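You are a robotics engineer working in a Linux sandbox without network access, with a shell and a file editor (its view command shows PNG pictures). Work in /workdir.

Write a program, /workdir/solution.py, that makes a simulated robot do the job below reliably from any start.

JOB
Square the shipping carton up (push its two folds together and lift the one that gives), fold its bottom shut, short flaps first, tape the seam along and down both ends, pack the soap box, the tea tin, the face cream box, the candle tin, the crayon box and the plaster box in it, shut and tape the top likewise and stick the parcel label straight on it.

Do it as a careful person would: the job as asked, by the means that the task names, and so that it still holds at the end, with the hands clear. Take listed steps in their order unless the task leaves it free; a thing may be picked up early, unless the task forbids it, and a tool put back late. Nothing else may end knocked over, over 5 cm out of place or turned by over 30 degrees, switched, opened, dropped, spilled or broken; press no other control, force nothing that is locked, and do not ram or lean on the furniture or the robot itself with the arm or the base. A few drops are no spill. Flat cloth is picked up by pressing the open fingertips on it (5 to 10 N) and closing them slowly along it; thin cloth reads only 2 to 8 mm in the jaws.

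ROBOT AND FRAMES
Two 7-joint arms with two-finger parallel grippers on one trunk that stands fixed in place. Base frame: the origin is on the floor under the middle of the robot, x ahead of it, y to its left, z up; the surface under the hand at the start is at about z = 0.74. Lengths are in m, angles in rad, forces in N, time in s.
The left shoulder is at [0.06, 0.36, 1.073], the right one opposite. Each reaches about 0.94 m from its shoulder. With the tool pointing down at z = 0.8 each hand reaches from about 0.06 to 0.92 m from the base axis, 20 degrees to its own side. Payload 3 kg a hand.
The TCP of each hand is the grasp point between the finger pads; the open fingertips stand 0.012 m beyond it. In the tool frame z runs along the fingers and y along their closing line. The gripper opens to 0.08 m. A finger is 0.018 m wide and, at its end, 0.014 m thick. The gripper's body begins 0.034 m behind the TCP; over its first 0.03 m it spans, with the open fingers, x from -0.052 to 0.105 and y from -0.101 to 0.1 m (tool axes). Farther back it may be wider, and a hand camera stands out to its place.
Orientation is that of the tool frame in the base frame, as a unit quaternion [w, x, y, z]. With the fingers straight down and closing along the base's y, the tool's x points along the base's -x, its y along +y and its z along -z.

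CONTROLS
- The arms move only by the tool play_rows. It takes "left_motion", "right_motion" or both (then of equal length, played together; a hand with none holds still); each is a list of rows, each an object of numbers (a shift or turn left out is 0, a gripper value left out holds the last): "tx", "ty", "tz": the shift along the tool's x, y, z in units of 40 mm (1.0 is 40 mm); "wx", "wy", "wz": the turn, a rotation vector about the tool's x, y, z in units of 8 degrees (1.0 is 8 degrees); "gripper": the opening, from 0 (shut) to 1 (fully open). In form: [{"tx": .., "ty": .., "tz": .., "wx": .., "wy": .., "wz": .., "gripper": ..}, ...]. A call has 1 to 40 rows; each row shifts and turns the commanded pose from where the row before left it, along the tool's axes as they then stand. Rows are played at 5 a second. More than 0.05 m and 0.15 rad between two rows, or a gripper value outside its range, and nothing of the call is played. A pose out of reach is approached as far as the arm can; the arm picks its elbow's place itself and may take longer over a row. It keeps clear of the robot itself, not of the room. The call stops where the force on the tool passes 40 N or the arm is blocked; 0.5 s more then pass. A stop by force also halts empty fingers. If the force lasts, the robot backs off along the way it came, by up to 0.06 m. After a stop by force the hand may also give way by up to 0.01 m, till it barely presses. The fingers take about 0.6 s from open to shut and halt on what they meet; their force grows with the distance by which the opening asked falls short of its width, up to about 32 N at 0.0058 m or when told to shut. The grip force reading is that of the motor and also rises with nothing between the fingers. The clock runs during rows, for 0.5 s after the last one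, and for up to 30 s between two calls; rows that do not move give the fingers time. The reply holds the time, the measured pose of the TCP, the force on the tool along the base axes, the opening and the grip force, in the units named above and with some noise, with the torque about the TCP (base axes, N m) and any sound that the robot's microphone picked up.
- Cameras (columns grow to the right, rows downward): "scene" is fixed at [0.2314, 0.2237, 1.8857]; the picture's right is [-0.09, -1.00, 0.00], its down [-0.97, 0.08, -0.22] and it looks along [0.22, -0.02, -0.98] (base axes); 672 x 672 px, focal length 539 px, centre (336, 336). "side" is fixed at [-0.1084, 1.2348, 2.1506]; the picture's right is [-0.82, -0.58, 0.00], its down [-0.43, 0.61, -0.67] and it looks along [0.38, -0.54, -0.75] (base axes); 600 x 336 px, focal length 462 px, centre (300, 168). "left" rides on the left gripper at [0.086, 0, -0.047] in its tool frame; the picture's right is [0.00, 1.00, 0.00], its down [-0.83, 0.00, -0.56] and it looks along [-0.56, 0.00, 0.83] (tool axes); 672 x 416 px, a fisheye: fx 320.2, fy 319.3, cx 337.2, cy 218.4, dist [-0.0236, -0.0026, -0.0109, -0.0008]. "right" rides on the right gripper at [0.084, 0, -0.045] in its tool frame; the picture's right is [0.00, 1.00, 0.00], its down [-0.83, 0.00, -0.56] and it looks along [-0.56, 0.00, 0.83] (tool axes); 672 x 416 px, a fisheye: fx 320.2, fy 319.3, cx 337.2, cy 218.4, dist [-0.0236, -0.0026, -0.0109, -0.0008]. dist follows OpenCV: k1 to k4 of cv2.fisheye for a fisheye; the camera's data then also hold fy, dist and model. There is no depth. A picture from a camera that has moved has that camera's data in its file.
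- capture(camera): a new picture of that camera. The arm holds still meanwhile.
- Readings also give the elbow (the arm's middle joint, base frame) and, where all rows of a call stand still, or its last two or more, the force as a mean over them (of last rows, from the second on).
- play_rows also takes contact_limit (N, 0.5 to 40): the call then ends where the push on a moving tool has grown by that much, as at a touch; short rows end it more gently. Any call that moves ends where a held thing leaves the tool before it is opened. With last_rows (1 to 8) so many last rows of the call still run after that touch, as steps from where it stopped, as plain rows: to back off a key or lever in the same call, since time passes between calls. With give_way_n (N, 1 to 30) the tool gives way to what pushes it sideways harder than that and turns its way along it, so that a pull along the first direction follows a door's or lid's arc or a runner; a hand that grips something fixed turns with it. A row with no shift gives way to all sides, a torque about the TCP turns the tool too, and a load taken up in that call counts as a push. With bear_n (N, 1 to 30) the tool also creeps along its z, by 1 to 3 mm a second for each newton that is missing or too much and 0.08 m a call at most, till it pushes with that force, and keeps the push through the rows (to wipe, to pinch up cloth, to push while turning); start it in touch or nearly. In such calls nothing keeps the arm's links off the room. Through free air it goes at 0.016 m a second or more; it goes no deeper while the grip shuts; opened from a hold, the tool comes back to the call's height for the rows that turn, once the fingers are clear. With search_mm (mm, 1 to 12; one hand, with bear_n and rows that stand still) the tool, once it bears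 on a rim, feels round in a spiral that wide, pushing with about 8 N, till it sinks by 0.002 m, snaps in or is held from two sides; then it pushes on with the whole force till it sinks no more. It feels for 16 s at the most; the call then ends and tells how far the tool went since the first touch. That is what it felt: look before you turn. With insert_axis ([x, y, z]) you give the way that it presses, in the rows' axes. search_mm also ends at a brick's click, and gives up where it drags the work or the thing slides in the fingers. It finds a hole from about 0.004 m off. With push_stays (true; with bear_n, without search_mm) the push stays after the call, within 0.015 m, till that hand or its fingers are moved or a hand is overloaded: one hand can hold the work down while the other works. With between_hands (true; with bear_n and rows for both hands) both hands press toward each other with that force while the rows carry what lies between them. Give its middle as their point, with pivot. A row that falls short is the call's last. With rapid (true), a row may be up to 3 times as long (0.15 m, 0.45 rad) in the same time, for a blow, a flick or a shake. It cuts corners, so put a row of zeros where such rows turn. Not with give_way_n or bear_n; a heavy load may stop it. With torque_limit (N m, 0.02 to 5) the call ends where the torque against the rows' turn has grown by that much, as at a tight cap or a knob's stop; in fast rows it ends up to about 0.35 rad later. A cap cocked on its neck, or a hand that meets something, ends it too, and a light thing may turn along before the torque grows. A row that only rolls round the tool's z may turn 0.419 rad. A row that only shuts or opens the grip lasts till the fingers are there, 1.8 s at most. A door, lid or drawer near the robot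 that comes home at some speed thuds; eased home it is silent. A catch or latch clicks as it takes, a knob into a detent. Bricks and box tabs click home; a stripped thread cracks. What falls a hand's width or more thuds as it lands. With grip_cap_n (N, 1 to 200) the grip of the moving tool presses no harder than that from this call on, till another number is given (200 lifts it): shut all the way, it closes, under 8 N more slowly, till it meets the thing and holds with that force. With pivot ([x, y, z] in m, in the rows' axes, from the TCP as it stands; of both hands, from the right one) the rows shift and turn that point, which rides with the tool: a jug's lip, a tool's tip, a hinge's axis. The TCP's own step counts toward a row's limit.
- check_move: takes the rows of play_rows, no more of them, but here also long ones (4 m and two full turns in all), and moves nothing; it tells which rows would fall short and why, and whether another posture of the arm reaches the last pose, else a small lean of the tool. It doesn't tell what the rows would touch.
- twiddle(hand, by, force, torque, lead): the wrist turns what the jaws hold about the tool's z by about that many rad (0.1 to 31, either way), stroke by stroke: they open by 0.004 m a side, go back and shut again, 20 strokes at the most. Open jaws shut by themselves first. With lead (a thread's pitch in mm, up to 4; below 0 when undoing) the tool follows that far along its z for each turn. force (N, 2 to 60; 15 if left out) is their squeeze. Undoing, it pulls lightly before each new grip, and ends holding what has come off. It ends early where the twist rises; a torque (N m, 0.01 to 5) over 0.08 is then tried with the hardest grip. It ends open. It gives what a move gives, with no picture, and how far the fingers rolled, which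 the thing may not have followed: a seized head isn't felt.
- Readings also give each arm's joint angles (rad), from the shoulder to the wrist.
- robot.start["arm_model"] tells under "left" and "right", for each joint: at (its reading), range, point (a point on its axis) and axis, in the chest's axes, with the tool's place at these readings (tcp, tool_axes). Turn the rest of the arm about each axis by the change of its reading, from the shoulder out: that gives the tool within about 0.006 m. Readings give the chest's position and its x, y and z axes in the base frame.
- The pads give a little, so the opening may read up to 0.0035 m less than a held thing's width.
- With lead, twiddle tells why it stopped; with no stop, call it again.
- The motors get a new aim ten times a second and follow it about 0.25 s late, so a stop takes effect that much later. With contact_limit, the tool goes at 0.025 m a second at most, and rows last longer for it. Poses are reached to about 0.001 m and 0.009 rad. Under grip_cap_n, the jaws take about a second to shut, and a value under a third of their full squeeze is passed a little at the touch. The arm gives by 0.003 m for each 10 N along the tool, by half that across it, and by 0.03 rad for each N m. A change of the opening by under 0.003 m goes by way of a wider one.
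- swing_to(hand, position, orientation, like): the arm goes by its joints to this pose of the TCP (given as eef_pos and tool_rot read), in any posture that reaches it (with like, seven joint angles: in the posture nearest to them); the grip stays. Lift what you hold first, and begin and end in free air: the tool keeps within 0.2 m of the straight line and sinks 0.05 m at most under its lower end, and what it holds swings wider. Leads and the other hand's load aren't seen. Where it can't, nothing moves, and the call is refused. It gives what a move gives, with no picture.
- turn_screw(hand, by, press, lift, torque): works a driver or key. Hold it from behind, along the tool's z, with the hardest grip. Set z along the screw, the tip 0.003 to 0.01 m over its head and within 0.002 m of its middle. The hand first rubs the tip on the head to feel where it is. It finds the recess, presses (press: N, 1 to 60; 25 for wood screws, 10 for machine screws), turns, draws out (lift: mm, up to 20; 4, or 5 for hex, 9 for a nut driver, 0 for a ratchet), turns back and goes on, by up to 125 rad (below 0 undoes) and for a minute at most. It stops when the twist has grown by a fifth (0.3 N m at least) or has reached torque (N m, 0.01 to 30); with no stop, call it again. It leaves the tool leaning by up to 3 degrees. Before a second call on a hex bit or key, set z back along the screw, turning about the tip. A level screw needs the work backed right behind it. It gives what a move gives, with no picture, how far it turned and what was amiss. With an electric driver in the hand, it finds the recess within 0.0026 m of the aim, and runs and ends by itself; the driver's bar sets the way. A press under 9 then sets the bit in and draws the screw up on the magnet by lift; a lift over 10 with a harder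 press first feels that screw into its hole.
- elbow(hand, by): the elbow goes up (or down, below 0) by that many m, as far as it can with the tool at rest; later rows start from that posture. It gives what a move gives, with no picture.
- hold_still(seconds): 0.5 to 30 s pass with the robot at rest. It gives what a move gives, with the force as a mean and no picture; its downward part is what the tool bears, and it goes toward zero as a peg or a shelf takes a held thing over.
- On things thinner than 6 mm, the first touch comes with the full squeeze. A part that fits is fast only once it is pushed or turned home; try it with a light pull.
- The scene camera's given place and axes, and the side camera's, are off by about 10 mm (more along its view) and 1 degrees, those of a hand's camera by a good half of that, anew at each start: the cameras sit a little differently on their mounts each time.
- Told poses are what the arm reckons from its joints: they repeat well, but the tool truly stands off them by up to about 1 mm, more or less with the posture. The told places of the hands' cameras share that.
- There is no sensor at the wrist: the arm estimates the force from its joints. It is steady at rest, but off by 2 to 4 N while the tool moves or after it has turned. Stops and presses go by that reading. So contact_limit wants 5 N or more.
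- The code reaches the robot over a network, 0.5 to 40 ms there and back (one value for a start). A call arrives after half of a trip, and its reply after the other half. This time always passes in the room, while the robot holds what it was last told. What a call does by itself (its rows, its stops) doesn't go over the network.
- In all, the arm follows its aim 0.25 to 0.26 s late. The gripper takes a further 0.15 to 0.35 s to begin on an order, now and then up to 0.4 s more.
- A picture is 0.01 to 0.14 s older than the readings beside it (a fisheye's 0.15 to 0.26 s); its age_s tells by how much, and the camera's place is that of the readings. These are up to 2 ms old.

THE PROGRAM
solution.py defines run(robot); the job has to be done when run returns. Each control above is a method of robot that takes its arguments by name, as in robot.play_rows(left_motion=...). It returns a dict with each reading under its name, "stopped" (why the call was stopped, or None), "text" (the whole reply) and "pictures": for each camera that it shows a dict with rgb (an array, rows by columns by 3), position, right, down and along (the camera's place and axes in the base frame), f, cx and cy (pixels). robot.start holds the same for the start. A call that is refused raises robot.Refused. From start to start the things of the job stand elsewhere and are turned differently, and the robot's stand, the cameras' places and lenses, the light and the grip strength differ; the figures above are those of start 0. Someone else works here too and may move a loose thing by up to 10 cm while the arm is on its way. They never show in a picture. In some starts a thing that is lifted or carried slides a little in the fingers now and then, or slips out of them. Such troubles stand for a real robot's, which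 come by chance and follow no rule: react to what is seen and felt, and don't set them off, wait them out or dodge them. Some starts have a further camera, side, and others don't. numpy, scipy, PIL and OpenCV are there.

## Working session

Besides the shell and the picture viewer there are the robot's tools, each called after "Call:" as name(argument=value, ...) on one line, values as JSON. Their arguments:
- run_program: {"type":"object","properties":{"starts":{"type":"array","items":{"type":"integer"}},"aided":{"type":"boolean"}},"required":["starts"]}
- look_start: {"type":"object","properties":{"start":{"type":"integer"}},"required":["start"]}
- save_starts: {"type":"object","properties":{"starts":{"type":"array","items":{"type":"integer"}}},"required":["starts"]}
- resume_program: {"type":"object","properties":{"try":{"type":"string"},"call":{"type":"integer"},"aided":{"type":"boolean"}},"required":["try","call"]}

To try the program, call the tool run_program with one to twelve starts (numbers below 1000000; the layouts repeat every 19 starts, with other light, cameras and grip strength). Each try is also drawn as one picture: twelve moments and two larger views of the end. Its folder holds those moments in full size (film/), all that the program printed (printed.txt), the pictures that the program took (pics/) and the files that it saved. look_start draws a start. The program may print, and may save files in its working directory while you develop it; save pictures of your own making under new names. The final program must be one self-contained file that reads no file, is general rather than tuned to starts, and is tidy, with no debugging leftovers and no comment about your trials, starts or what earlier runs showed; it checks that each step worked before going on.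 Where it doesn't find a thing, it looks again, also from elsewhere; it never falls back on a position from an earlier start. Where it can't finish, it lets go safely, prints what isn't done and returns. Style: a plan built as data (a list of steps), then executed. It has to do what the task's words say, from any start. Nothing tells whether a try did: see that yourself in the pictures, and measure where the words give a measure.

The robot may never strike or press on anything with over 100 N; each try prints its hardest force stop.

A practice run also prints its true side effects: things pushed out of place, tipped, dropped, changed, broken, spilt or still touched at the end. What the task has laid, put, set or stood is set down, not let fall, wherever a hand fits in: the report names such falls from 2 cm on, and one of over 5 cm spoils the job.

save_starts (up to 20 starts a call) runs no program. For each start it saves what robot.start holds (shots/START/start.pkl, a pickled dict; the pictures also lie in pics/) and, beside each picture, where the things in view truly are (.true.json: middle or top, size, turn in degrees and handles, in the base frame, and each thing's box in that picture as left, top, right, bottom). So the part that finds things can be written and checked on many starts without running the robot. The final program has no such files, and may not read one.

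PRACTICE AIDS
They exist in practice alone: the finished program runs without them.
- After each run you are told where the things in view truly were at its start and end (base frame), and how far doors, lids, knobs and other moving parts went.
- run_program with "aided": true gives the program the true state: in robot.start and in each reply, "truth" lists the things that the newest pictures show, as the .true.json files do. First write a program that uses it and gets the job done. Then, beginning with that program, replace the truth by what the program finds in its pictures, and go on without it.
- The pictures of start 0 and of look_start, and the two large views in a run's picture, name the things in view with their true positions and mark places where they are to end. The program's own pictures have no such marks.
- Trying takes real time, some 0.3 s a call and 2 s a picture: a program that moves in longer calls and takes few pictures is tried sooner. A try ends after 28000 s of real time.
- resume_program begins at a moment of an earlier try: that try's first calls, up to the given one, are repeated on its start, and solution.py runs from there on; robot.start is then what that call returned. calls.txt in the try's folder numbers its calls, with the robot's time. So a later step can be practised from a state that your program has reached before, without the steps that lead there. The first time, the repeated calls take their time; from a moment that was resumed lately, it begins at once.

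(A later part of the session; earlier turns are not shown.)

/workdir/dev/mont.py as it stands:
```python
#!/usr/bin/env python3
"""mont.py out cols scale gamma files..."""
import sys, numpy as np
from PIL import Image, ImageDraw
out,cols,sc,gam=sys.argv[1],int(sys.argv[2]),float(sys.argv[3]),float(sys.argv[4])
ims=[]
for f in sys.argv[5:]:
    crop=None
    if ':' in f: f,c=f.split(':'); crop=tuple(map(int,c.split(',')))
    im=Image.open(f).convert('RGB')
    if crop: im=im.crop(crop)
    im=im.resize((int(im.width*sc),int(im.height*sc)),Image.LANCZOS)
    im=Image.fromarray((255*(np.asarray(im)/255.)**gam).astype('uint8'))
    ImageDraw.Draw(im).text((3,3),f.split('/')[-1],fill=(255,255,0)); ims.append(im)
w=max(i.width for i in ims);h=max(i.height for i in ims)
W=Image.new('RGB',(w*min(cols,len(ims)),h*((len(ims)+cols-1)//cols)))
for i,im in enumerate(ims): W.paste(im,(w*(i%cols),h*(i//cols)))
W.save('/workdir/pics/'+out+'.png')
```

Call:
run_program(starts=[2,5,8,11], aided=true)

```text
start 2: the program ran to its end; ended at 432 s after 241 calls; force stops 0; side effects: parcel back bottom is still touched; parcel front bottom is still touched; tape gun is still touched; picture: runs/056_start2/film.png
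truly, at the start (base frame, m): shipping carton middle [0.635, 0.01, 0.742], turned -85.0 degrees; soap box middle [0.483, 0.234, 0.758], turned 100.0 degrees; shipping carton inside top [0.591, 0.006, 0.828], turned -85.0 degrees; tea tin middle [0.471, 0.333, 0.765], turned 117.0 degrees; face cream box middle [0.46, 0.432, 0.765], turned 93.0 degrees; candle tin middle [0.568, 0.244, 0.761], turned 62.0 degrees; crayon box middle [0.557, 0.343, 0.754], turned 95.0 degrees; plaster box middle [0.545, 0.442, 0.757], turned 101.0 degrees; parcel label middle [0.625, -0.524, 0.815], turned -88.0 degrees; shipping carton front bottom flap middle [0.542, 0.001, 0.742], turned to 0.0 degrees (shut 90.0, open 0.0); shipping carton left bottom flap middle [0.542, 0.037, 0.749], turned to 0.0 degrees (shut 90.0, open 0.0); shipping carton back bottom flap middle [0.558, -0.168, 0.752], turned to 0.0 degrees (shut 90.0, open 0.0); picking tray middle [0.514, 0.338, 0.747], turned 97.0 degrees; shipping carton left wall middle [0.632, 0.045, 0.749], turned to 2.0 degrees (shut 90.0, open 0.0); shipping carton back wall middle [0.651, -0.159, 0.752], turned to 178.0 degrees (shut 90.0, open 0.0); shipping carton left top flap middle [0.722, 0.054, 0.749], turned to 0.0 degrees (shut 90.0, open 0.0)
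truly, at the end (base frame, m): shipping carton middle [0.564, 0.089, 0.876], turned -175.0 degrees; soap box middle [0.483, 0.234, 0.758], turned 100.0 degrees; shipping carton inside top [0.571, 0.002, 0.921], turned -175.0 degrees; tea tin middle [0.471, 0.333, 0.765], turned 117.0 degrees; face cream box middle [0.46, 0.432, 0.765], turned 93.0 degrees; candle tin middle [0.568, 0.244, 0.761], turned 62.0 degrees; crayon box middle [0.557, 0.343, 0.754], turned 95.0 degrees; plaster box middle [0.545, 0.442, 0.757], turned 101.0 degrees; parcel label middle [0.625, -0.524, 0.815], turned -88.0 degrees; shipping carton right bottom flap middle [0.493, -0.004, 0.923], turned to 90.0 degrees (shut 90.0, open 0.0); shipping carton front bottom flap middle [0.568, 0.046, 0.927], turned to 90.3 degrees (shut 90.0, open 0.0); shipping carton back bottom flap middle [0.575, -0.041, 0.927], turned to 90.3 degrees (shut 90.0, open 0.0); blue tape gun middle [0.62, -0.357, 0.849], turned -4.0 degrees; shipping carton right wall middle [0.45, -0.008, 0.876], turned to 90.1 degrees (shut 90.0, open 0.0); shipping carton back wall middle [0.578, -0.084, 0.876], turned to 89.9 degrees (shut 90.0, open 0.0); shipping carton left bottom flap middle [0.65, 0.008, 0.923], turned to 90.0 degrees (shut 90.0, open 0.0)
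truly, parts that move: shipping carton front bottom flap turns from 90 (shut) to 0 (open) degrees: 0 at the start, -1.6 to 90.3 on the way, 90.3 at the end; shipping carton left bottom flap turns from 90 (shut) to 0 (open) degrees: 0 at the start, -0.1 to 125.9 on the way, 90 at the end; shipping carton back bottom flap turns from 90 (shut) to 0 (open) degrees: 0 at the start, -1.4 to 90.3 on the way, 90.3 at the end; shipping carton left wall turns from 90 (shut) to 0 (open) degrees: 2 at the start, 2 to 135 on the way, 90.1 at the end; shipping carton back wall turns from 90 (shut) to 0 (open) degrees: 178 at the start, 45 to 178 on the way, 89.9 at the end; shipping carton left top flap turns from 90 (shut) to 0 (open) degrees: 0 at the start, 0 to 2.2 on the way, 1.1 at the end; shipping carton front top flap turns from 90 (shut) to 0 (open) degrees: 0 at the start, 0 to 0.1 on the way, 0.1 at the end; shipping carton back top flap turns from 90 (shut) to 0 (open) degrees: 0 at the start, 0 to 0 on the way, 0 at the end
trouble 9 #114 start_tape:1815 the tape has not stuck to the carton
trouble 9 #137 start_tape:1815 the tape has not stuck to the carton
trouble 12 #190 check_tape:1863 the flaps have come open
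trouble 9 #223 start_tape:1807>reach:478 the right arm finds no clear way
trouble 9 #240 start_tape:1807>reach:478 the right arm finds no clear way
flaws [] left 28

start 5: the program ran to its end; ended at 481 s after 277 calls; force stops 0; side effects: parcel back bottom is still touched; parcel front bottom is still touched; picture: runs/056_start5/film.png
truly, at the start (base frame, m): shipping carton middle [0.583, 0.26, 0.742], turned -90.0 degrees; soap box middle [0.706, 0.693, 0.758], turned -45.0 degrees; shipping carton inside top [0.538, 0.26, 0.828], turned -90.0 degrees; tea tin middle [0.773, 0.619, 0.765], turned -28.0 degrees; face cream box middle [0.84, 0.545, 0.765], turned -52.0 degrees; candle tin middle [0.642, 0.635, 0.761], turned -83.0 degrees; crayon box middle [0.709, 0.561, 0.754], turned -50.0 degrees; plaster box middle [0.776, 0.487, 0.757], turned -44.0 degrees; parcel label middle [0.632, -0.28, 0.815], turned -90.0 degrees; shipping carton back bottom flap middle [0.489, 0.09, 0.752], turned to 0.0 degrees (shut 90.0, open 0.0); shipping carton back wall middle [0.583, 0.09, 0.752], turned to 178.0 degrees (shut 90.0, open 0.0); shipping carton back top flap middle [0.677, 0.09, 0.752], turned to 0.0 degrees (shut 90.0, open 0.0); shipping carton front bottom flap middle [0.489, 0.26, 0.742], turned to 0.0 degrees (shut 90.0, open 0.0); blue tape gun middle [0.598, -0.125, 0.769], turned 0.0 degrees; shipping carton left bottom flap middle [0.493, 0.295, 0.749], turned to 0.0 degrees (shut 90.0, open 0.0); shipping carton left wall middle [0.583, 0.295, 0.749], turned to 2.0 degrees (shut 90.0, open 0.0)
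truly, at the end (base frame, m): shipping carton middle [0.523, 0.176, 0.876], turned -180.0 degrees; soap box middle [0.706, 0.693, 0.758], turned -45.0 degrees; shipping carton inside top [0.524, 0.089, 0.921], turned -180.0 degrees; tea tin middle [0.773, 0.619, 0.765], turned -28.0 degrees; face cream box middle [0.84, 0.545, 0.765], turned -52.0 degrees; candle tin middle [0.642, 0.635, 0.761], turned -83.0 degrees; crayon box middle [0.709, 0.561, 0.754], turned -50.0 degrees; plaster box middle [0.776, 0.487, 0.757], turned -44.0 degrees; parcel label middle [0.632, -0.28, 0.815], turned -90.0 degrees; shipping carton right bottom flap middle [0.447, 0.089, 0.923], turned to 89.6 degrees (shut 90.0, open 0.0); shipping carton front bottom flap middle [0.524, 0.132, 0.929], turned to 87.4 degrees (shut 90.0, open 0.0); shipping carton back bottom flap middle [0.528, 0.045, 0.929], turned to 87.2 degrees (shut 90.0, open 0.0); shipping carton right wall middle [0.404, 0.088, 0.876], turned to 91.2 degrees (shut 90.0, open 0.0); shipping carton back wall middle [0.528, 0.002, 0.876], turned to 88.8 degrees (shut 90.0, open 0.0); shipping carton left bottom flap middle [0.604, 0.088, 0.923], turned to 89.6 degrees (shut 90.0, open 0.0); shipping carton right top flap middle [0.404, 0.088, 0.787], turned to -0.0 degrees (shut 90.0, open 0.0)
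truly, parts that move: shipping carton back bottom flap turns from 90 (shut) to 0 (open) degrees: 0 at the start, -1.4 to 90.3 on the way, 87.2 at the end; shipping carton back wall turns from 90 (shut) to 0 (open) degrees: 178 at the start, 45 to 178 on the way, 88.8 at the end; shipping carton back top flap turns from 90 (shut) to 0 (open) degrees: 0 at the start, 0 to 1.4 on the way, 0.7 at the end; shipping carton front bottom flap turns from 90 (shut) to 0 (open) degrees: 0 at the start, -2.6 to 90.3 on the way, 87.4 at the end; shipping carton left bottom flap turns from 90 (shut) to 0 (open) degrees: 0 at the start, 0 to 126.9 on the way, 89.6 at the end; shipping carton left wall turns from 90 (shut) to 0 (open) degrees: 2 at the start, 2 to 135 on the way, 91.3 at the end; shipping carton left top flap turns from 90 (shut) to 0 (open) degrees: 0 at the start, 0 to 0 on the way, -0 at the end; shipping carton right bottom flap turns from 90 (shut) to 0 (open) degrees: -0 at the start, -0 to 125.2 on the way, 89.6 at the end
trouble 12 #169 check_tape:1863 the flaps have come open
trouble 9 #205 start_tape:1807>reach:478 stopped (right hand): the held thing left the tool; the commanded pose
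trouble 8 #225 take_gun:1768>locate:1420 the right arm finds no clear way
trouble 8 #242 take_gun:1768>locate:1420 the right arm finds no clear way
trouble 8 #259 take_gun:1768>locate:1420 the right arm finds no clear way
trouble 8 #276 take_gun:1768>locate:1420 the right arm finds no clear way
flaws [] left 29

start 8: the program ran to its end; ended at 454 s after 258 calls; force stops 2, the hardest at 42 N; side effects: goods soap is still touched; goods soap was dropped, not set down; soap box was let fall 10 cm into its place; picture: runs/056_start8/film.png
truly, at the start (base frame, m): shipping carton middle [0.512, 0.142, 0.742], turned -85.0 degrees; soap box middle [0.451, 0.469, 0.758], turned 17.0 degrees; shipping carton inside top [0.468, 0.138, 0.828], turned -85.0 degrees; tea tin middle [0.548, 0.493, 0.765], turned 34.0 degrees; face cream box middle [0.645, 0.516, 0.765], turned 10.0 degrees; candle tin middle [0.471, 0.385, 0.761], turned -21.0 degrees; crayon box middle [0.568, 0.409, 0.754], turned 12.0 degrees; plaster box middle [0.665, 0.433, 0.757], turned 18.0 degrees; parcel label middle [0.589, -0.378, 0.815], turned -85.0 degrees; shipping carton back top flap middle [0.62, -0.019, 0.752], turned to 0.0 degrees (shut 90.0, open 0.0); carton leaflet middle [0.864, 0.066, 0.873], turned -94.0 degrees; shipping carton front top flap middle [0.606, 0.15, 0.742], turned to 0.0 degrees (shut 90.0, open 0.0); shipping carton back wall middle [0.527, -0.027, 0.752], turned to 178.0 degrees (shut 90.0, open 0.0); picking tray middle [0.558, 0.451, 0.747], turned 14.0 degrees; shipping carton left top flap middle [0.599, 0.185, 0.749], turned to 0.0 degrees (shut 90.0, open 0.0); shipping carton left wall middle [0.509, 0.177, 0.749], turned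 to 2.0 degrees (shut 90.0, open 0.0)
truly, at the end (base frame, m): shipping carton middle [0.412, 0.23, 0.792], turned 9.0 degrees; soap box middle [0.502, 0.469, 0.781], turned -99.0 degrees; shipping carton inside top [0.425, 0.144, 0.748], turned 9.0 degrees; tea tin middle [0.548, 0.493, 0.765], turned 34.0 degrees; face cream box middle [0.645, 0.516, 0.765], turned 10.0 degrees; candle tin middle [0.471, 0.385, 0.761], turned -21.0 degrees; crayon box middle [0.568, 0.409, 0.754], turned 12.0 degrees; plaster box middle [0.665, 0.433, 0.757], turned 18.0 degrees; parcel label middle [0.589, -0.378, 0.815], turned -85.0 degrees; picking tray middle [0.558, 0.451, 0.747], turned 14.0 degrees; shipping carton front top flap middle [0.407, 0.261, 0.873], turned to -45.9 degrees (shut 90.0, open 0.0); shipping carton back top flap middle [0.448, 0.029, 0.873], turned to -45.2 degrees (shut 90.0, open 0.0); shipping carton front bottom flap middle [0.418, 0.188, 0.742], turned to 90.2 degrees (shut 90.0, open 0.0); shipping carton left top flap middle [0.276, 0.12, 0.868], turned to -47.3 degrees (shut 90.0, open 0.0); shipping carton right wall middle [0.548, 0.163, 0.792], turned to 88.0 degrees (shut 90.0, open 0.0); shipping carton right bottom flap middle [0.506, 0.155, 0.746], turned to 89.9 degrees (shut 90.0, open 0.0)
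truly, parts that move: shipping carton back top flap turns from 90 (shut) to 0 (open) degrees: 0 at the start, -85.9 to 3.3 on the way, -45.2 at the end; shipping carton front top flap turns from 90 (shut) to 0 (open) degrees: 0 at the start, -86.8 to 1.7 on the way, -45.9 at the end; shipping carton back wall turns from 90 (shut) to 0 (open) degrees: 178 at the start, 45 to 178 on the way, 92 at the end; shipping carton left top flap turns from 90 (shut) to 0 (open) degrees: 0 at the start, -89.3 to 0 on the way, -47.3 at the end; shipping carton left wall turns from 90 (shut) to 0 (open) degrees: 2 at the start, 2 to 135.1 on the way, 88 at the end; shipping carton back bottom flap turns from 90 (shut) to 0 (open) degrees: 0 at the start, -0.9 to 90.3 on the way, 90.1 at the end; shipping carton front bottom flap turns from 90 (shut) to 0 (open) degrees: 0 at the start, 0 to 90.3 on the way, 90.2 at the end; shipping carton left bottom flap turns from 90 (shut) to 0 (open) degrees: 0 at the start, 0 to 124.8 on the way, 89.9 at the end
trouble 17 #205 pack:1951>stow:1931 stopped in row 8 (left hand): the held thing left the tool; the comman
trouble 17 #225 pack:1951>pick:1910 stopped in row 3 (left hand): the force on the tool passed its limit a
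trouble 17 #241 pack:1951>pick:1910 stopped in row 21 (left hand): the force on the tool passed its limit 
trouble 17 #257 pack:1951>pick:1913 the soap box is not between the fingers
flaws [] left 20

start 11: the program ran to its end; ended at 322 s after 182 calls; force stops 1, the hardest at 40 N; side effects: parcel back bottom is still touched; parcel front bottom is still touched; picture: runs/056_start11/film.png
truly, at the start (base frame, m): shipping carton middle [0.617, 0.268, 0.742], turned -90.0 degrees; soap box middle [0.74, 0.682, 0.758], turned -112.0 degrees; shipping carton inside top [0.573, 0.267, 0.828], turned -90.0 degrees; tea tin middle [0.698, 0.591, 0.765], turned -95.0 degrees; face cream box middle [0.656, 0.5, 0.765], turned -119.0 degrees; candle tin middle [0.662, 0.718, 0.761], turned -150.0 degrees; crayon box middle [0.62, 0.627, 0.754], turned -117.0 degrees; plaster box middle [0.578, 0.536, 0.757], turned -111.0 degrees; parcel label middle [0.598, -0.27, 0.815], turned -105.0 degrees; blue tape gun middle [0.578, -0.095, 0.769], turned -2.0 degrees; shipping carton right bottom flap middle [0.529, 0.062, 0.745], turned to -0.0 degrees (shut 90.0, open 0.0); shipping carton back bottom flap middle [0.525, 0.097, 0.752], turned to 0.0 degrees (shut 90.0, open 0.0); shipping carton back wall middle [0.618, 0.098, 0.752], turned to 178.0 degrees (shut 90.0, open 0.0); shipping carton back top flap middle [0.712, 0.098, 0.752], turned to 0.0 degrees (shut 90.0, open 0.0); shipping carton front bottom flap middle [0.523, 0.267, 0.742], turned to 0.0 degrees (shut 90.0, open 0.0); label feeder middle [0.623, -0.277, 0.777], turned -105.0 degrees
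truly, at the end (base frame, m): shipping carton middle [0.472, 0.174, 0.876], turned -173.0 degrees; soap box middle [0.74, 0.682, 0.758], turned -112.0 degrees; shipping carton inside top [0.482, 0.088, 0.921], turned -173.0 degrees; tea tin middle [0.698, 0.591, 0.765], turned -95.0 degrees; face cream box middle [0.656, 0.5, 0.765], turned -119.0 degrees; candle tin middle [0.662, 0.718, 0.761], turned -150.0 degrees; crayon box middle [0.62, 0.627, 0.754], turned -117.0 degrees; plaster box middle [0.578, 0.536, 0.757], turned -111.0 degrees; parcel label middle [0.598, -0.27, 0.815], turned -105.0 degrees; shipping carton right bottom flap middle [0.402, 0.077, 0.923], turned to 89.6 degrees (shut 90.0, open 0.0); shipping carton back bottom flap middle [0.483, 0.044, 0.929], turned to 86.8 degrees (shut 90.0, open 0.0); shipping carton front bottom flap middle [0.477, 0.131, 0.929], turned to 87.2 degrees (shut 90.0, open 0.0); shipping carton right wall middle [0.359, 0.073, 0.876], turned to 88.5 degrees (shut 90.0, open 0.0); blue tape gun middle [0.518, 0.118, 0.958], turned 104.0 degrees; shipping carton back wall middle [0.488, 0.001, 0.876], turned to 91.5 degrees (shut 90.0, open 0.0); shipping carton left bottom flap middle [0.558, 0.097, 0.923], turned to 89.6 degrees (shut 90.0, open 0.0)
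truly, parts that move: shipping carton right bottom flap turns from 90 (shut) to 0 (open) degrees: -0 at the start, -0 to 124.8 on the way, 89.6 at the end; shipping carton back bottom flap turns from 90 (shut) to 0 (open) degrees: 0 at the start, -1.4 to 90.3 on the way, 86.8 at the end; shipping carton back wall turns from 90 (shut) to 0 (open) degrees: 178 at the start, 45 to 178 on the way, 91.5 at the end; shipping carton back top flap turns from 90 (shut) to 0 (open) degrees: 0 at the start, 0 to 2.5 on the way, 2.5 at the end; shipping carton front bottom flap turns from 90 (shut) to 0 (open) degrees: 0 at the start, -1.4 to 90.3 on the way, 87.2 at the end; shipping carton left bottom flap turns from 90 (shut) to 0 (open) degrees: 0 at the start, 0 to 126.6 on the way, 89.6 at the end; shipping carton left wall turns from 90 (shut) to 0 (open) degrees: 2 at the start, 2 to 135 on the way, 88.3 at the end; shipping carton left top flap turns from 90 (shut) to 0 (open) degrees: 0 at the start, 0 to 0 on the way, 0 at the end
trouble 9 #144 start_tape:1815 the tape has not stuck to the carton
trouble 8 #162 take_gun:1780>slide_gun:1758 the right arm finds no clear way
trouble 8 #168 take_gun:1767>reach:478 the right arm finds no clear way
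trouble 8 #174 take_gun:1767>reach:478 the right arm finds no clear way
trouble 8 #179 take_gun:1767>reach:478 the right arm finds no clear way
flaws [] left 29
```

```bash
cd /workdir; dev/sum 056
```

```text
--- 056_start11
0: LABEL (.597,-.271,-15) err [-1. -1.] 0
2: WAY right .40 0
2: CARTON (.472,.268,-89) sk 2 [0 0 0 0] moved [21. 0.] err [-1. -0.] 0 0 0
5: WAY right .26 1
7: CARTON (.478,.080,7) sk 1 [90 90 90 90] moved [15. 5.] err [-1. -2.] 0 0 0
9: WAY right .30 2
9: #147 swin t=279.5 R(.615,.073,1.126) F(0,-4,2) o23.0 M.3 | bluet@r=30,2,-23,15,42 STOP stopped (right hand) at 40 N
9: #149 swin t=282.5 R(.588,.016,1.026) F(0,-4,-1) o.0 | bbf=86 C=472,174,876,-173,90 bluet=516,24,960,99,177 STOP stopped (right hand): the held thing left the tool; the commanded pose is n
8: WAY right 14.38 0
8: WAY right 16.79 0
8: WAY right 17.17 0
8: WAY right 16.31 0
H .43 .45 I F
--- 056_start2
0: LABEL (.625,-.527,2) err [-0. -3.] 0
2: CARTON (.551,-.011,-94) sk 3 [0 0 0 0] moved [19. 0.] err [-1. -1.] 0 0 0
12: CARTON (.570,.004,4) sk -0 [88 88 48 52] moved [30. 6.] err [-0. -1.] 0 0 1
9: WAY right 8.21 0
9: WAY right 8.48 0
H .47 .73 .48 .72 .48 .71 .47 .46 I F
--- 056_start5
0: LABEL (1.118,.710,-86) err [486. 990.] 4
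2: WAY right .37 0
2: CARTON (.515,.245,-94) sk 2 [0 0 0 0] moved [20. 0.] err [-1. 0.] 0 -1 0
8: WAY right .26 2
9: WAY right .27 1
9: #205 swin t=388.9 R(.631,-.011,.994) F(0,1,0) o.0 | bbf=88 fbf=88 C=524,175,877,-180,90 STOP stopped (right hand): the held thing left the tool; the commanded pose is now the measured one
8: GUN False truth (.479,-.048,-3)
8: GUN False
8: GUN False
8: WAY right 1.32 2
8: GUN False truth (.479,-.048,-3)
8: GUN False
8: GUN False
8: WAY right 1.32 2
8: GUN False truth (.479,-.048,-3)
8: GUN False
8: GUN False
8: WAY right 1.32 2
8: GUN False truth (.479,-.048,-3)
8: GUN False
8: GUN False
8: WAY right 1.32 2
H .55 .54 .50 I F
--- 056_start8
0: LABEL (.589,-.379,5) err [ 0. -1.] 0
12: TAPE [] 0001122222233446 999999999999 4867877777770000
17: #205 play16 t=360.6 L(.454,.407,1.010) F(-0,-2,-0) o.0 | soapb=488,499,781,104,90 STOP stopped in row 8 (left hand): the held thing left the tool; the commanded pose is now the measured 
17: #225 play3 t=393.7 L(.460,.493,.832) F(0,2,1) o62.2 | soapb=490,500,782,-5,88 STOP stopped in row 3 (left hand) at 42 N
17: #241 play24 t=425.3 L(.527,.458,.830) F(3,0,2) o64.9 | soapb=502,469,782,-174,90 STOP stopped in row 21 (left hand) at 40 N
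17: #255 play1 t=452.9 L(.484,.488,.785) F(-2,-0,1) o62.2 | soapb=502,469,781,-69,90 STOP stopped in row 1 (left hand): the force on the tool changed by as much as was asked; the commanded p
H .72 .74 I .00 .00 .00 F 3q.38 12q.31
```

```bash
cd /workdir; dev/lg 056_start8 17 17 | head -22; dev/lg 056_start11 8 9 | head -32
```

```text
--- 056_start8
== 17 pack the soap box (call 195,cpu 65,06:31)
 #196 play10 t=350.6 L(.458,.473,.854) F(-2,-2,1) o61.9 R(.313,-.053,1.126) F(2,2,1) o80.0 | 
ITEM soap (.451,.471,17) err [0. 2.] 0
 #199 play1 t=352.7 L(.459,.473,.810) F(0,-1,2) o61.9 | 
 #200 play1 t=355.0 L(.459,.473,.764) F(-2,0,-1) o61.9 | 
FINGERS 3 q.38
 #203 play1 t=357.6 L(.459,.473,.764) F(-2,0,-1) o47.7 | soapb@l=-9,1,7 
 #204 play2 t=358.5 L(.459,.474,.854) F(-1,-0,-3) o47.7 | 
 #205 play16 t=360.6 L(.454,.407,1.010) F(-0,-2,-0) o.0 | soapb=488,499,781,104,90 STOP stopped in row 8 (left hand): the held thing left the tool; the commanded pose is now the measured one
TROUBLE pack:1951>stow:1931
Trouble in the step 'pack the soap box': stopped in row 8 (left hand): the held thing left the tool; the commanded pose is now the measured one
 #207 play1 t=361.7 L(.454,.410,1.010) F(0,-0,-1) o14.1 | 
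 #208 play4 t=363.1 L(.454,.409,1.069) F(-2,0,-1) o14.1 R(.313,-.053,1.125) F(2,3,0) o80.0 | 
 #209 play9 t=365.4 L(.405,.307,1.053) F(-1,0,-2) o14.1 R(.348,.009,1.055) F(2,3,0) o80.0 | 
CARTON (.428,.147,9) sk -2 [-50 -50 -46 -48] moved [0. 0.] err [0. 3.] 0 0 3
== 17 pack the soap box (call 212,cpu 69,06:32)
WAY left .05 swings 1 [-.2 -.6 .2 2.7 .5 1.1 -1.7] [ 1.4 -.2 -.8 2.6 -.1 .6 -.8]
 #213 play1 t=370.6 L(.404,.306,1.093) F(-0,-1,-2) o14.1 | 
 #214 swin t=373.8 L(.432,.118,.980) F(-1,1,-1) o14.1 | 
 #215 play1 t=374.6 L(.433,.119,.939) F(-1,-1,-2) o14.1 | 
INSIDE .00
--- 056_start11
== 8 take the tape gun (call 120,cpu 58,06:27)
WAY right .07 swings 1 [-1. -.7 1.2 2.1 1.1 1.4 -1.7] [-1.5 -.6 1.9 2.2 .8 .9 -0. ]
 #121 play4 t=233.0 R(.510,-.082,1.308) F(-2,0,2) o45.3 | 
 #122 swin t=235.8 R(.554,-.112,1.094) F(0,1,2) o45.3 | 
 #123 play4 t=237.2 R(.554,-.112,.924) F(1,1,2) o45.3 | 
GUN (.484,-.109,-2) err [ 0. -1.] 0
WAY right .20 swings 1 [-1.5 -.6 1.9 2.2 .7 .9 0. ] [ .3 .4 .2 2.3 -.2 .4 .7]
 #126 play4 t=242.4 R(.554,-.112,1.094) F(-1,-0,-1) o45.3 | 
 #127 swin t=245.5 R(.524,-.110,.973) F(2,0,2) o45.3 | 
 #128 play4 t=246.8 R(.524,-.110,.804) F(0,0,3) o45.3 | btf=2 
 #129 play2 t=249.3 R(.524,-.111,.753) F(-0,-0,-1) o45.3 | 
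 #130 play1 t=250.9 R(.525,-.111,.754) F(-0,-1,-2) o21.9 M.2 | bluet@r=40,-0,-15,18,-15 
HANDLE .43
 #133 play2 t=253.0 R(.524,-.110,.842) F(-2,-0,-6) o31.5 | bluet@r=30,0,-16,16,30 
== 9 start the tape on the bottom's far end (call 133,cpu 62,06:28)
WAY right .30 swings 2 [ .3 .3 .2 2.3 -.1 .5 .6] [.1 .9 .6 1.2 1.2 1.1 1.6]
 #134 play3 t=257.7 R(.524,-.111,.984) F(1,-0,-8) o21.9 M.5 | bluet@r=27,-0,-21,17,30 
 #135 swin t=259.9 R(.643,.039,1.396) F(-5,-2,-7) o21.9 M-.1 | 
 #136 swin t=261.6 R(.667,.138,1.291) F(-3,-3,-6) o21.9 M.3 | 
 #137 swin t=262.9 R(.691,.149,1.270) F(-2,-3,-6) o21.9 M.1 | 
 #138 swin t=264.1 R(.729,.125,1.277) F(0,-5,-6) o21.9 M.1 | 
 #139 play3 t=265.2 R(.729,.124,1.137) F(2,-7,-4) o21.9 M.1 | 
HANDLE .45
 #142 play8 t=268.5 R(.753,.127,1.019) F(2,-5,-4) o21.9 M.1 | 
 #143 play27 t=274.6 R(.630,.113,1.134) F(4,-6,-4) o21.9 M.1 | 
 #144 play1 t=275.4 R(.629,.113,1.175) F(0,-5,-5) o21.9 M.2 | 
TROUBLE start_tape:1815
Trouble in the step 'start the tape on the bottom's far end': the tape has not stuck to the carton
WAY right .06 swings 2 [-.1 .5 .8 1.6 1.4 1. 1.2] [ .3 .4 .1 2.3 -.1 .5 .6]
 #146 play2 t=278.2 R(.629,.113,1.234) F(2,-5,-5) o21.9 M.3 | 
 #147 swin t=279.5 R(.615,.073,1.126) F(0,-4,2) o23.0 M.3 | bluet@r=30,2,-23,15,42 STOP stopped (right hand): the force on the tool passed its limit at 40 N
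```

```bash
cd /workdir; dev/lg 056_start5 8 10 | grep -v " L(" | head -48 | tail -38;  dev/lg 056_start2 8 10 | grep -v " L(" | grep "@r\|heard\|C=\|play2[0-9]" | head -26
```

```text
 #125 swin t=242.5 R(.545,-.140,.864) F(-1,0,2) o44.9 | 
 #126 play2 t=243.4 R(.545,-.141,.804) F(-0,0,1) o44.9 | 
 #127 play2 t=245.9 R(.545,-.141,.754) F(-0,-0,-0) o44.9 | 
 #128 play1 t=247.1 R(.545,-.141,.754) F(-1,1,1) o21.8 M-.2 | bluet@r=40,1,-15,17,-15 
HANDLE .55
 #131 play2 t=249.9 R(.545,-.141,.844) F(0,-0,-4) o21.8 M.4 | 
== 9 start the tape on the bottom's far end (call 131,cpu 62,06:28)
WAY right .25 swings 0
 #132 play26 t=260.1 R(.773,.087,1.137) F(1,4,-5) o21.8 M.0 | 
HANDLE .54
 #135 play8 t=263.5 R(.797,.088,1.020) F(3,2,-4) o21.8 M-.1 | 
 #136 play27 t=269.4 R(.673,.090,1.135) F(1,2,-5) o21.8 M.2 | heard: rip 
== 10 tape the bottom's seam and near end (call 136,cpu 66,06:28)
 #137 play1 t=270.2 R(.669,.091,1.140) F(2,1,-5) o21.8 M.2 | 
 #138 play2 t=271.1 R(.668,.091,1.135) F(2,2,-3) o21.8 M.2 | 
 #139 play2 t=272.0 R(.668,.091,1.134) F(3,2,3) o21.8 M.3 | 
 #140 play5 t=273.6 R(.650,.091,1.101) F(3,2,5) o21.8 M.8 | heard: snap 
WAY left .04 swings 1 [ 2.3 -1.3 -1.4 2.3 -1.3 1.5 1.4] [ .4 -0. -.1 2.4 1. .8 -2.1]
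 #150 play18 t=290.6 R(.273,.101,1.095) F(-3,1,-1) o21.8 M.5 | 
 #151 play13 t=293.7 R(.242,.103,1.011) F(-11,1,-2) o23.7 M1.6 | bbf=53 lw=92 C=524,171,876,179,90 bluet@r=40,4,-13,10,-19 
 #152 play8 t=295.9 R(.301,.101,1.060) F(-10,1,-2) o23.9 M1.4 | bbf=70 
 #153 play2 t=296.8 R(.320,.101,1.067) F(-12,2,0) o25.2 M1.9 | bbf=81 bluet@r=39,7,-13,7,-19 
 #154 play2 t=297.7 R(.338,.103,1.073) F(-20,1,16) o26.0 M1.8 | bbf=85 bluet@r=39,8,-12,4,-21 
 #155 play1 t=298.6 R(.341,.104,1.070) F(-26,2,28) o27.3 M1.8 | 
 #156 play7 t=300.6 R(.313,.099,1.161) F(0,1,-5) o22.3 M.2 | bbf=53 bluet@r=42,2,-16,15,-16 
== 8 take the tape gun (call 189,cpu 78,06:31)
WAY right .06 swings 1 [-.3 -.2 .7 2.1 .5 1. -1.3] [-1.5 -.9 1.7 2.1 1. 1.1 -.3]
 #190 play3 t=360.1 R(.538,-.081,1.238) F(-1,-3,-2) o44.7 | 
 #191 swin t=362.5 R(.576,-.141,1.024) F(-1,-0,1) o44.7 | 
 #192 play3 t=363.7 R(.576,-.140,.924) F(1,-0,0) o44.7 | 
GUN (.503,-.143,1) err [1. 0.] 1
WAY right .18 swings 2 [-1.5 -.9 1.8 2.1 1. 1.1 -.2] [ .7 .4 -.2 2.3 .2 .4 .3]
 #195 play2 t=368.4 R(.576,-.141,.985) F(-1,-1,-2) o44.7 | 
 #196 swin t=371.3 R(.552,-.032,1.316) F(-2,-1,-0) o44.7 | 
 #197 swin t=373.4 R(.544,-.142,.864) F(-0,0,-0) o44.7 | 
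 #198 play2 t=374.3 R(.544,-.142,.804) F(-1,-0,-0) o44.7 | 
 #199 play2 t=376.9 R(.543,-.142,.754) F(-0,0,0) o44.7 | 
 #200 play1 t=378.5 R(.544,-.142,.754) F(1,-1,0) o21.8 M.2 | bluet@r=42,0,-15,16,-14 
 #105 play1 t=201.6 R(.562,-.374,.755) F(2,0,3) o21.9 M.1 | bluet@r=40,-0,-14,17,-14 
 #108 play2 t=204.4 R(.562,-.374,.845) F(-0,2,-4) o21.9 M.3 | bluet@r=37,0,-22,17,-3 
 #109 play23 t=209.8 R(.794,.013,1.137) F(-1,-2,-10) o21.9 M-.2 | 
 #113 play27 t=219.7 R(.693,.016,1.135) F(5,-2,-7) o24.9 M-.5 | bluet@r=35,-6,-21,26,-4 
 #114 play1 t=220.5 R(.692,.016,1.175) F(2,0,-10) o21.9 M.0 | bluet@r=33,0,-20,17,-4 
 #116 play23 t=225.7 R(.562,-.374,.829) F(-1,2,-3) o21.9 M.2 | 
 #117 play2 t=229.3 R(.561,-.374,.755) F(1,-0,-1) o21.9 M-.1 | bluet@r=36,0,-14,17,-13 
 #131 play2 t=250.5 R(.565,-.373,.845) F(-1,-1,-6) o21.9 M.4 | bluet@r=36,-0,-21,17,-4 
 #132 play23 t=255.9 R(.796,.011,1.138) F(-1,-3,-11) o21.9 M-.2 | 
 #136 play27 t=265.8 R(.694,.015,1.135) F(6,-2,-8) o24.6 M-.5 | bluet@r=35,-5,-20,26,-6 
 #137 play1 t=266.6 R(.694,.014,1.174) F(1,-2,-10) o21.9 M.0 | bluet@r=32,1,-20,17,-5 
 #139 play23 t=271.8 R(.565,-.374,.829) F(-2,-1,-4) o21.9 M.3 | 
 #140 play2 t=275.5 R(.565,-.373,.755) F(1,1,-0) o21.9 M-.1 | bluet@r=35,-0,-14,17,-14 
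 #151 play1 t=292.2 R(.569,-.373,.789) F(1,0,-1) o21.9 M-.2 | bluet@r=40,-0,20,17,20 
 #156 play1 t=298.8 R(.559,-.373,.754) F(-0,2,6) o21.9 M.2 | bluet@r=39,0,-15,17,-15 
 #159 play2 t=300.8 R(.558,-.372,.842) F(-2,1,-2) o21.9 M.1 | bluet@r=37,-0,-21,17,-6 
 #160 play23 t=306.1 R(.795,.011,1.136) F(0,-2,-8) o21.9 M-.0 | 
 #164 play27 t=315.2 R(.695,.015,1.135) F(5,-2,-6) o24.6 M-.4 | bluet@r=35,-5,-21,26,-6 heard: rip 
 #165 play1 t=316.1 R(.690,.015,1.139) F(0,-1,-7) o21.9 M.1 | bluet@r=34,-0,-20,18,-6 
 #168 play5 t=319.2 R(.673,.017,1.103) F(1,-1,0) o22.2 M.6 | heard: snap 
 #175 play20 t=331.9 R(.294,.030,1.096) F(0,0,-1) o21.9 M.3 | bbf=53 bluet@r=36,1,-19,18,-5 
 #176 play14 t=335.1 R(.264,.032,1.012) F(-4,-0,-4) o25.5 M1.1 | lw=92 bluet@r=35,7,-19,6,-7 
 #177 play8 t=337.3 R(.325,.029,1.062) F(-5,-1,-6) o25.5 M1.0 | C=545,94,876,179,90 
 #178 play2 t=338.2 R(.344,.029,1.070) F(-9,1,-0) o27.0 M1.0 | bluet@r=35,9,-19,3,-8 
 #179 play2 t=339.1 R(.362,.030,1.075) F(-12,0,8) o28.8 M1.2 | bbf=51 bluet@r=36,12,-18,-1,-10 
 #181 play7 t=341.7 R(.335,.029,1.163) F(-0,1,-6) o21.9 M.2 | bbf=48 bluet@r=35,0,-18,17,-8 
```

```bash
cd /workdir; dev/lg 056_start2 6 7; dev/lg 056_start5 6 7 | tail -8; dev/lg 056_start8 9 10 | grep -v " L("; grep "^ *#11[0-3] " runs/056_start2/log.txt
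```

```text
--- 056_start2
== 6 fold the bottom's long flaps (call 84,cpu 41,06:25)
WAY left .13 swings 0
 #85 play18 t=170.3 L(.541,-.010,1.052) F(-7,0,0) o79.5 R(.606,-.130,1.052) F(2,1,3) o.0 | 
 #86 play6 t=172.0 L(.541,.001,.942) F(-7,-2,3) o79.5 R(.609,-.110,1.031) F(1,2,4) o.0 | fbf=-2 lbf=89 rbf=89 C=557,103,876,174,90 
 #87 play8 t=174.1 R(.616,-.038,.998) F(0,2,9) o.0 | bbf=38 C=558,106,876,174,90 
 #88 play3 t=175.2 L(.544,.030,1.061) F(-6,0,-1) o79.5 | lbf=84 
 #89 play5 t=176.7 R(.619,-.017,.948) F(4,2,9) o.0 | bbf=90 lbf=90 C=557,101,876,174,90 
 #90 play11 t=179.8 L(.506,.092,1.055) F(1,-1,2) o59.4 | 
 #91 play13 t=182.9 L(.484,.023,.952) F(3,4,8) o60.3 | fbf=75 lw=89 C=544,94,876,178,90 
 #92 play1 t=183.6 L(.483,.018,.948) F(3,3,5) o60.3 | fbf=82 
 #93 play2 t=184.5 L(.482,.017,.943) F(4,2,7) o60.0 | fbf=88 
 #94 play2 t=185.4 L(.483,.017,.941) F(2,5,12) o60.0 | fbf=90 
 #95 play2 t=186.3 L(.483,.016,.941) F(-2,6,21) o60.0 | 
 #96 play2 t=187.9 R(.624,-.068,1.018) F(2,2,3) o.0 | C=544,92,876,178,90 
== 7 see that the bottom is shut (call 96,cpu 44,06:25)
 #97 play9 t=190.3 R(.541,-.160,1.139) F(2,2,1) o.0 | 
CARTON (.539,.003,-1) sk 1 [90 90 90 90] moved [9. 5.] err [-2. -2.] 0 0 0
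== 7 see that the bottom is shut (call 119,cpu 46,06:27)
 #120 play11 t=236.2 R(.550,-.167,1.139) F(2,1,0) o36.0 | 
CARTON (.540,.004,-2) sk 2 [90 90 90 90] moved [1. 0.] err [-0. -2.] 0 1 0
== 7 see that the bottom is shut (call 142,cpu 48,06:29)
 #143 play11 t=282.4 R(.550,-.167,1.139) F(0,0,-1) o36.0 | 
CARTON (.540,.005,-2) sk 1 [90 90 90 90] moved [1. 0.] err [-1. -1.] 1 0 0
== 6 fold the bottom's long flaps (call 197,cpu 56,06:33)
 #198 play12 t=369.4 R(.652,-.061,1.026) F(-0,3,1) o.0 | 
 #199 play6 t=371.8 R(.651,-.027,.992) F(0,1,3) o.0 | 
 #200 play5 t=373.3 R(.650,-.010,.948) F(0,3,9) o.0 | bbf=90 lbf=90 
WAY left .05 swings 2 [-.4 -.5 .7 2.3 .7 1. -1.1] [.6 .2 0. 2. .1 1.2 .6]
 #201 play1 t=377.6 L(.490,.142,1.137) F(4,-1,1) o59.4 | 
 #202 swin t=379.4 L(.516,.153,1.159) F(1,-1,1) o59.4 | 
 #203 swin t=381.2 L(.515,.032,1.025) F(-0,0,-0) o59.4 | 
 #204 play1 t=381.9 L(.515,.032,1.025) F(0,-1,0) o59.4 | 
 #205 play7 t=383.8 L(.509,.004,.951) F(1,1,3) o59.7 | fbf=78 C=564,90,876,-176,90 
 #206 play1 t=384.5 L(.509,-.000,.948) F(1,1,4) o59.7 | fbf=83 
 #207 play2 t=385.4 L(.509,-.001,.942) F(0,-1,6) o59.7 | fbf=88 
 #208 play2 t=386.4 L(.509,-.001,.941) F(-2,2,12) o59.7 | fbf=90 
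 #209 play2 t=387.4 L(.509,-.001,.941) F(-3,1,16) o59.7 | 
 #210 play1 t=388.1 L(.509,-.001,.941) F(-4,1,18) o59.7 | 
 #211 play2 t=389.0 R(.663,-.058,1.017) F(0,2,3) o.0 | 
== 7 see that the bottom is shut (call 211,cpu 58,06:34)
 #212 play9 t=392.2 R(.598,-.164,1.139) F(1,2,1) o.0 | 
CARTON (.571,-.001,5) sk 0 [90 90 90 90] moved [5. 1.] err [-0. -2.] 0 0 0
== 7 see that the bottom is shut (call 228,cpu 60,06:35)
 #229 play12 t=417.4 R(.602,-.168,1.140) F(0,2,-0) o36.0 | 
CARTON (.571,-.000,4) sk 1 [90 90 90 90] moved [1. 1.] err [-0. -3.] 0 1 0
 #229 play6 t=421.1 R(.544,-.083,1.139) F(-2,-2,-2) o55.0 | 
CARTON (.527,.088,1) sk 0 [90 90 90 90] moved [0. 0.] err [ 1. -1.] 0 1 3
== 7 see that the bottom is shut (call 245,cpu 95,06:35)
 #246 play6 t=442.8 R(.544,-.084,1.138) F(-1,-3,-0) o55.0 | 
CARTON (.527,.088,1) sk 0 [90 90 90 90] moved [0. 0.] err [ 1. -1.] 0 1 3
== 7 see that the bottom is shut (call 262,cpu 100,06:36)
 #263 play6 t=463.8 R(.544,-.082,1.139) F(1,-3,-2) o55.0 | 
CARTON (.527,.088,1) sk -0 [90 90 90 90] moved [0. 0.] err [ 1. -1.] 0 1 3
--- 056_start8
== 9 start the tape on the bottom's far end (call 110,cpu 51,06:26)
WAY right .05 swings 1 [ 1. .2 -.6 2.5 .3 .4 0. ] [ .7 .8 -.3 1.2 1.8 1.3 1.6]
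 #111 play1 t=207.9 R(.492,-.233,.884) F(-1,1,-5) o21.8 M.4 | bluet@r=39,-0,-16,17,-12 
 #112 swin t=211.8 R(.672,.200,1.177) F(-3,-1,-5) o21.8 M.8 | 
 #113 play1 t=212.7 R(.671,.200,1.138) F(-2,-0,-5) o21.8 M.8 | 
HANDLE .74
 #116 play8 t=216.2 R(.696,.204,1.019) F(-3,-2,-4) o21.8 M.7 | 
 #117 play27 t=222.1 R(.573,.182,1.135) F(-2,-0,-5) o21.8 M.9 | bluet@r=36,-0,-17,17,-12 heard: rip,rip,rip 
== 10 tape the bottom's seam and near end (call 117,cpu 52,06:27)
 #118 play1 t=223.0 R(.569,.181,1.140) F(-2,1,-4) o21.8 M.9 | 
 #119 play2 t=224.0 R(.570,.181,1.136) F(-2,1,3) o21.8 M1.0 | heard: rip 
 #120 play1 t=224.7 R(.569,.181,1.136) F(-1,1,5) o21.8 M1.0 | 
 #121 play5 t=226.3 R(.553,.178,1.103) F(-3,-0,4) o21.8 M1.4 | heard: rip 
 #128 play20 t=239.2 R(.180,.109,1.097) F(-1,3,4) o21.8 M.8 | heard: rip,rip,rip 
 #129 play14 t=242.5 R(.149,.104,1.011) F(-10,2,-2) o24.8 M2.4 | C=415,227,876,-169,90 bluet@r=37,5,-16,8,-13 heard: rip 
 #130 play8 t=244.7 R(.209,.115,1.060) F(-6,1,-5) o24.8 M2.1 | heard: snap 
 #131 play5 t=246.2 R(.219,.117,1.162) F(-3,3,-4) o21.8 M1.1 | bluet@r=37,-0,-17,17,-12 
  #110 hold t=210.8 L(0.483,0.015,0.941) F(-1,0,19) o59.7 R(0.793,0.013,1.137) F(1,-2,-10) o21.9 M-0.3 |  
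  #112 play8 t=213.8 R(0.817,0.013,1.019) F(0,-1,-10) o21.9 M-0.3 |  
  #113 play27 t=219.7 R(0.693,0.016,1.135) F(5,-2,-7) o24.9 M-0.5 | bluet@r=35,-6,-21,26,-4 
```

```bash
cd /workdir; grep -n "^CARTON\|^== [789] " runs/056_start5/log.txt | sed -n 4,9p; grep "^ *#11[0-9] " runs/056_start5/log.txt | grep -v hold | cut -c1-170; ls runs/056_start5/film runs/056_start5/pics/*scene.png
```

```text
104:CARTON (0.521,0.081,-2) sk 2 [70 70 -2  0] moved [2. 1.] err [-1.  2.] 0 0 2
128:== 7 see that the bottom is shut (call 114, cpu 58, 06:26)
131:CARTON (0.519,0.079,-1) sk 1 [90 90 90 90] moved [3. 1.] err [ 0. -3.] 0 0 0
132:== 8 take the tape gun (call 117, cpu 59, 06:27)
149:== 9 start the tape on the bottom's far end (call 131, cpu 62, 06:28)
193:CARTON (0.522,0.091,-0) sk -3 [90 88 52 54] moved [12.  1.] err [-2.  1.] 0 -1 1
  #110 play2 t=220.2 L(0.462,0.089,0.943) F(1,-1,7) o59.8 | fbf=87 
  #111 play2 t=221.1 L(0.462,0.089,0.941) F(1,-0,10) o59.8 | fbf=90 
  #112 play2 t=222.1 L(0.462,0.089,0.941) F(1,-1,19) o59.8 |  
  #113 play1 t=222.8 L(0.462,0.089,0.941) F(0,0,22) o59.8 |  
  #114 play2 t=223.9 R(0.606,0.007,1.016) F(-2,-3,1) o0.0 |  
  #115 play9 t=226.2 R(0.529,-0.090,1.139) F(-1,-2,-0) o0.0 |  
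  #118 play1 t=229.7 R(0.529,-0.090,1.179) F(-2,-1,-0) o44.9 |  
  #119 swin t=232.3 R(0.574,-0.141,0.964) F(-2,-1,1) o44.9 |  
runs/056_start5/pics/000_scene.png
runs/056_start5/pics/200_scene.png
runs/056_start5/pics/239_scene.png
runs/056_start5/pics/260_scene.png
runs/056_start5/pics/277_scene.png
runs/056_start5/pics/294_scene.png
runs/056_start5/pics/311_scene.png

runs/056_start5/film:
00_0s.png
01_42s.png
02_63s.png
03_92s.png
04_123s.png
05_164s.png
06_198s.png
07_246s.png
08_311s.png
09_389s.png
10_418s.png
11_481s.png
```

```bash
cd /workdir; python3 dev/mont.py m 2 0.9 0.8 runs/056_start5/pics/198_left.png runs/056_start5/pics/239_scene.png:180,60,672,476
```

```text
(no output)
```

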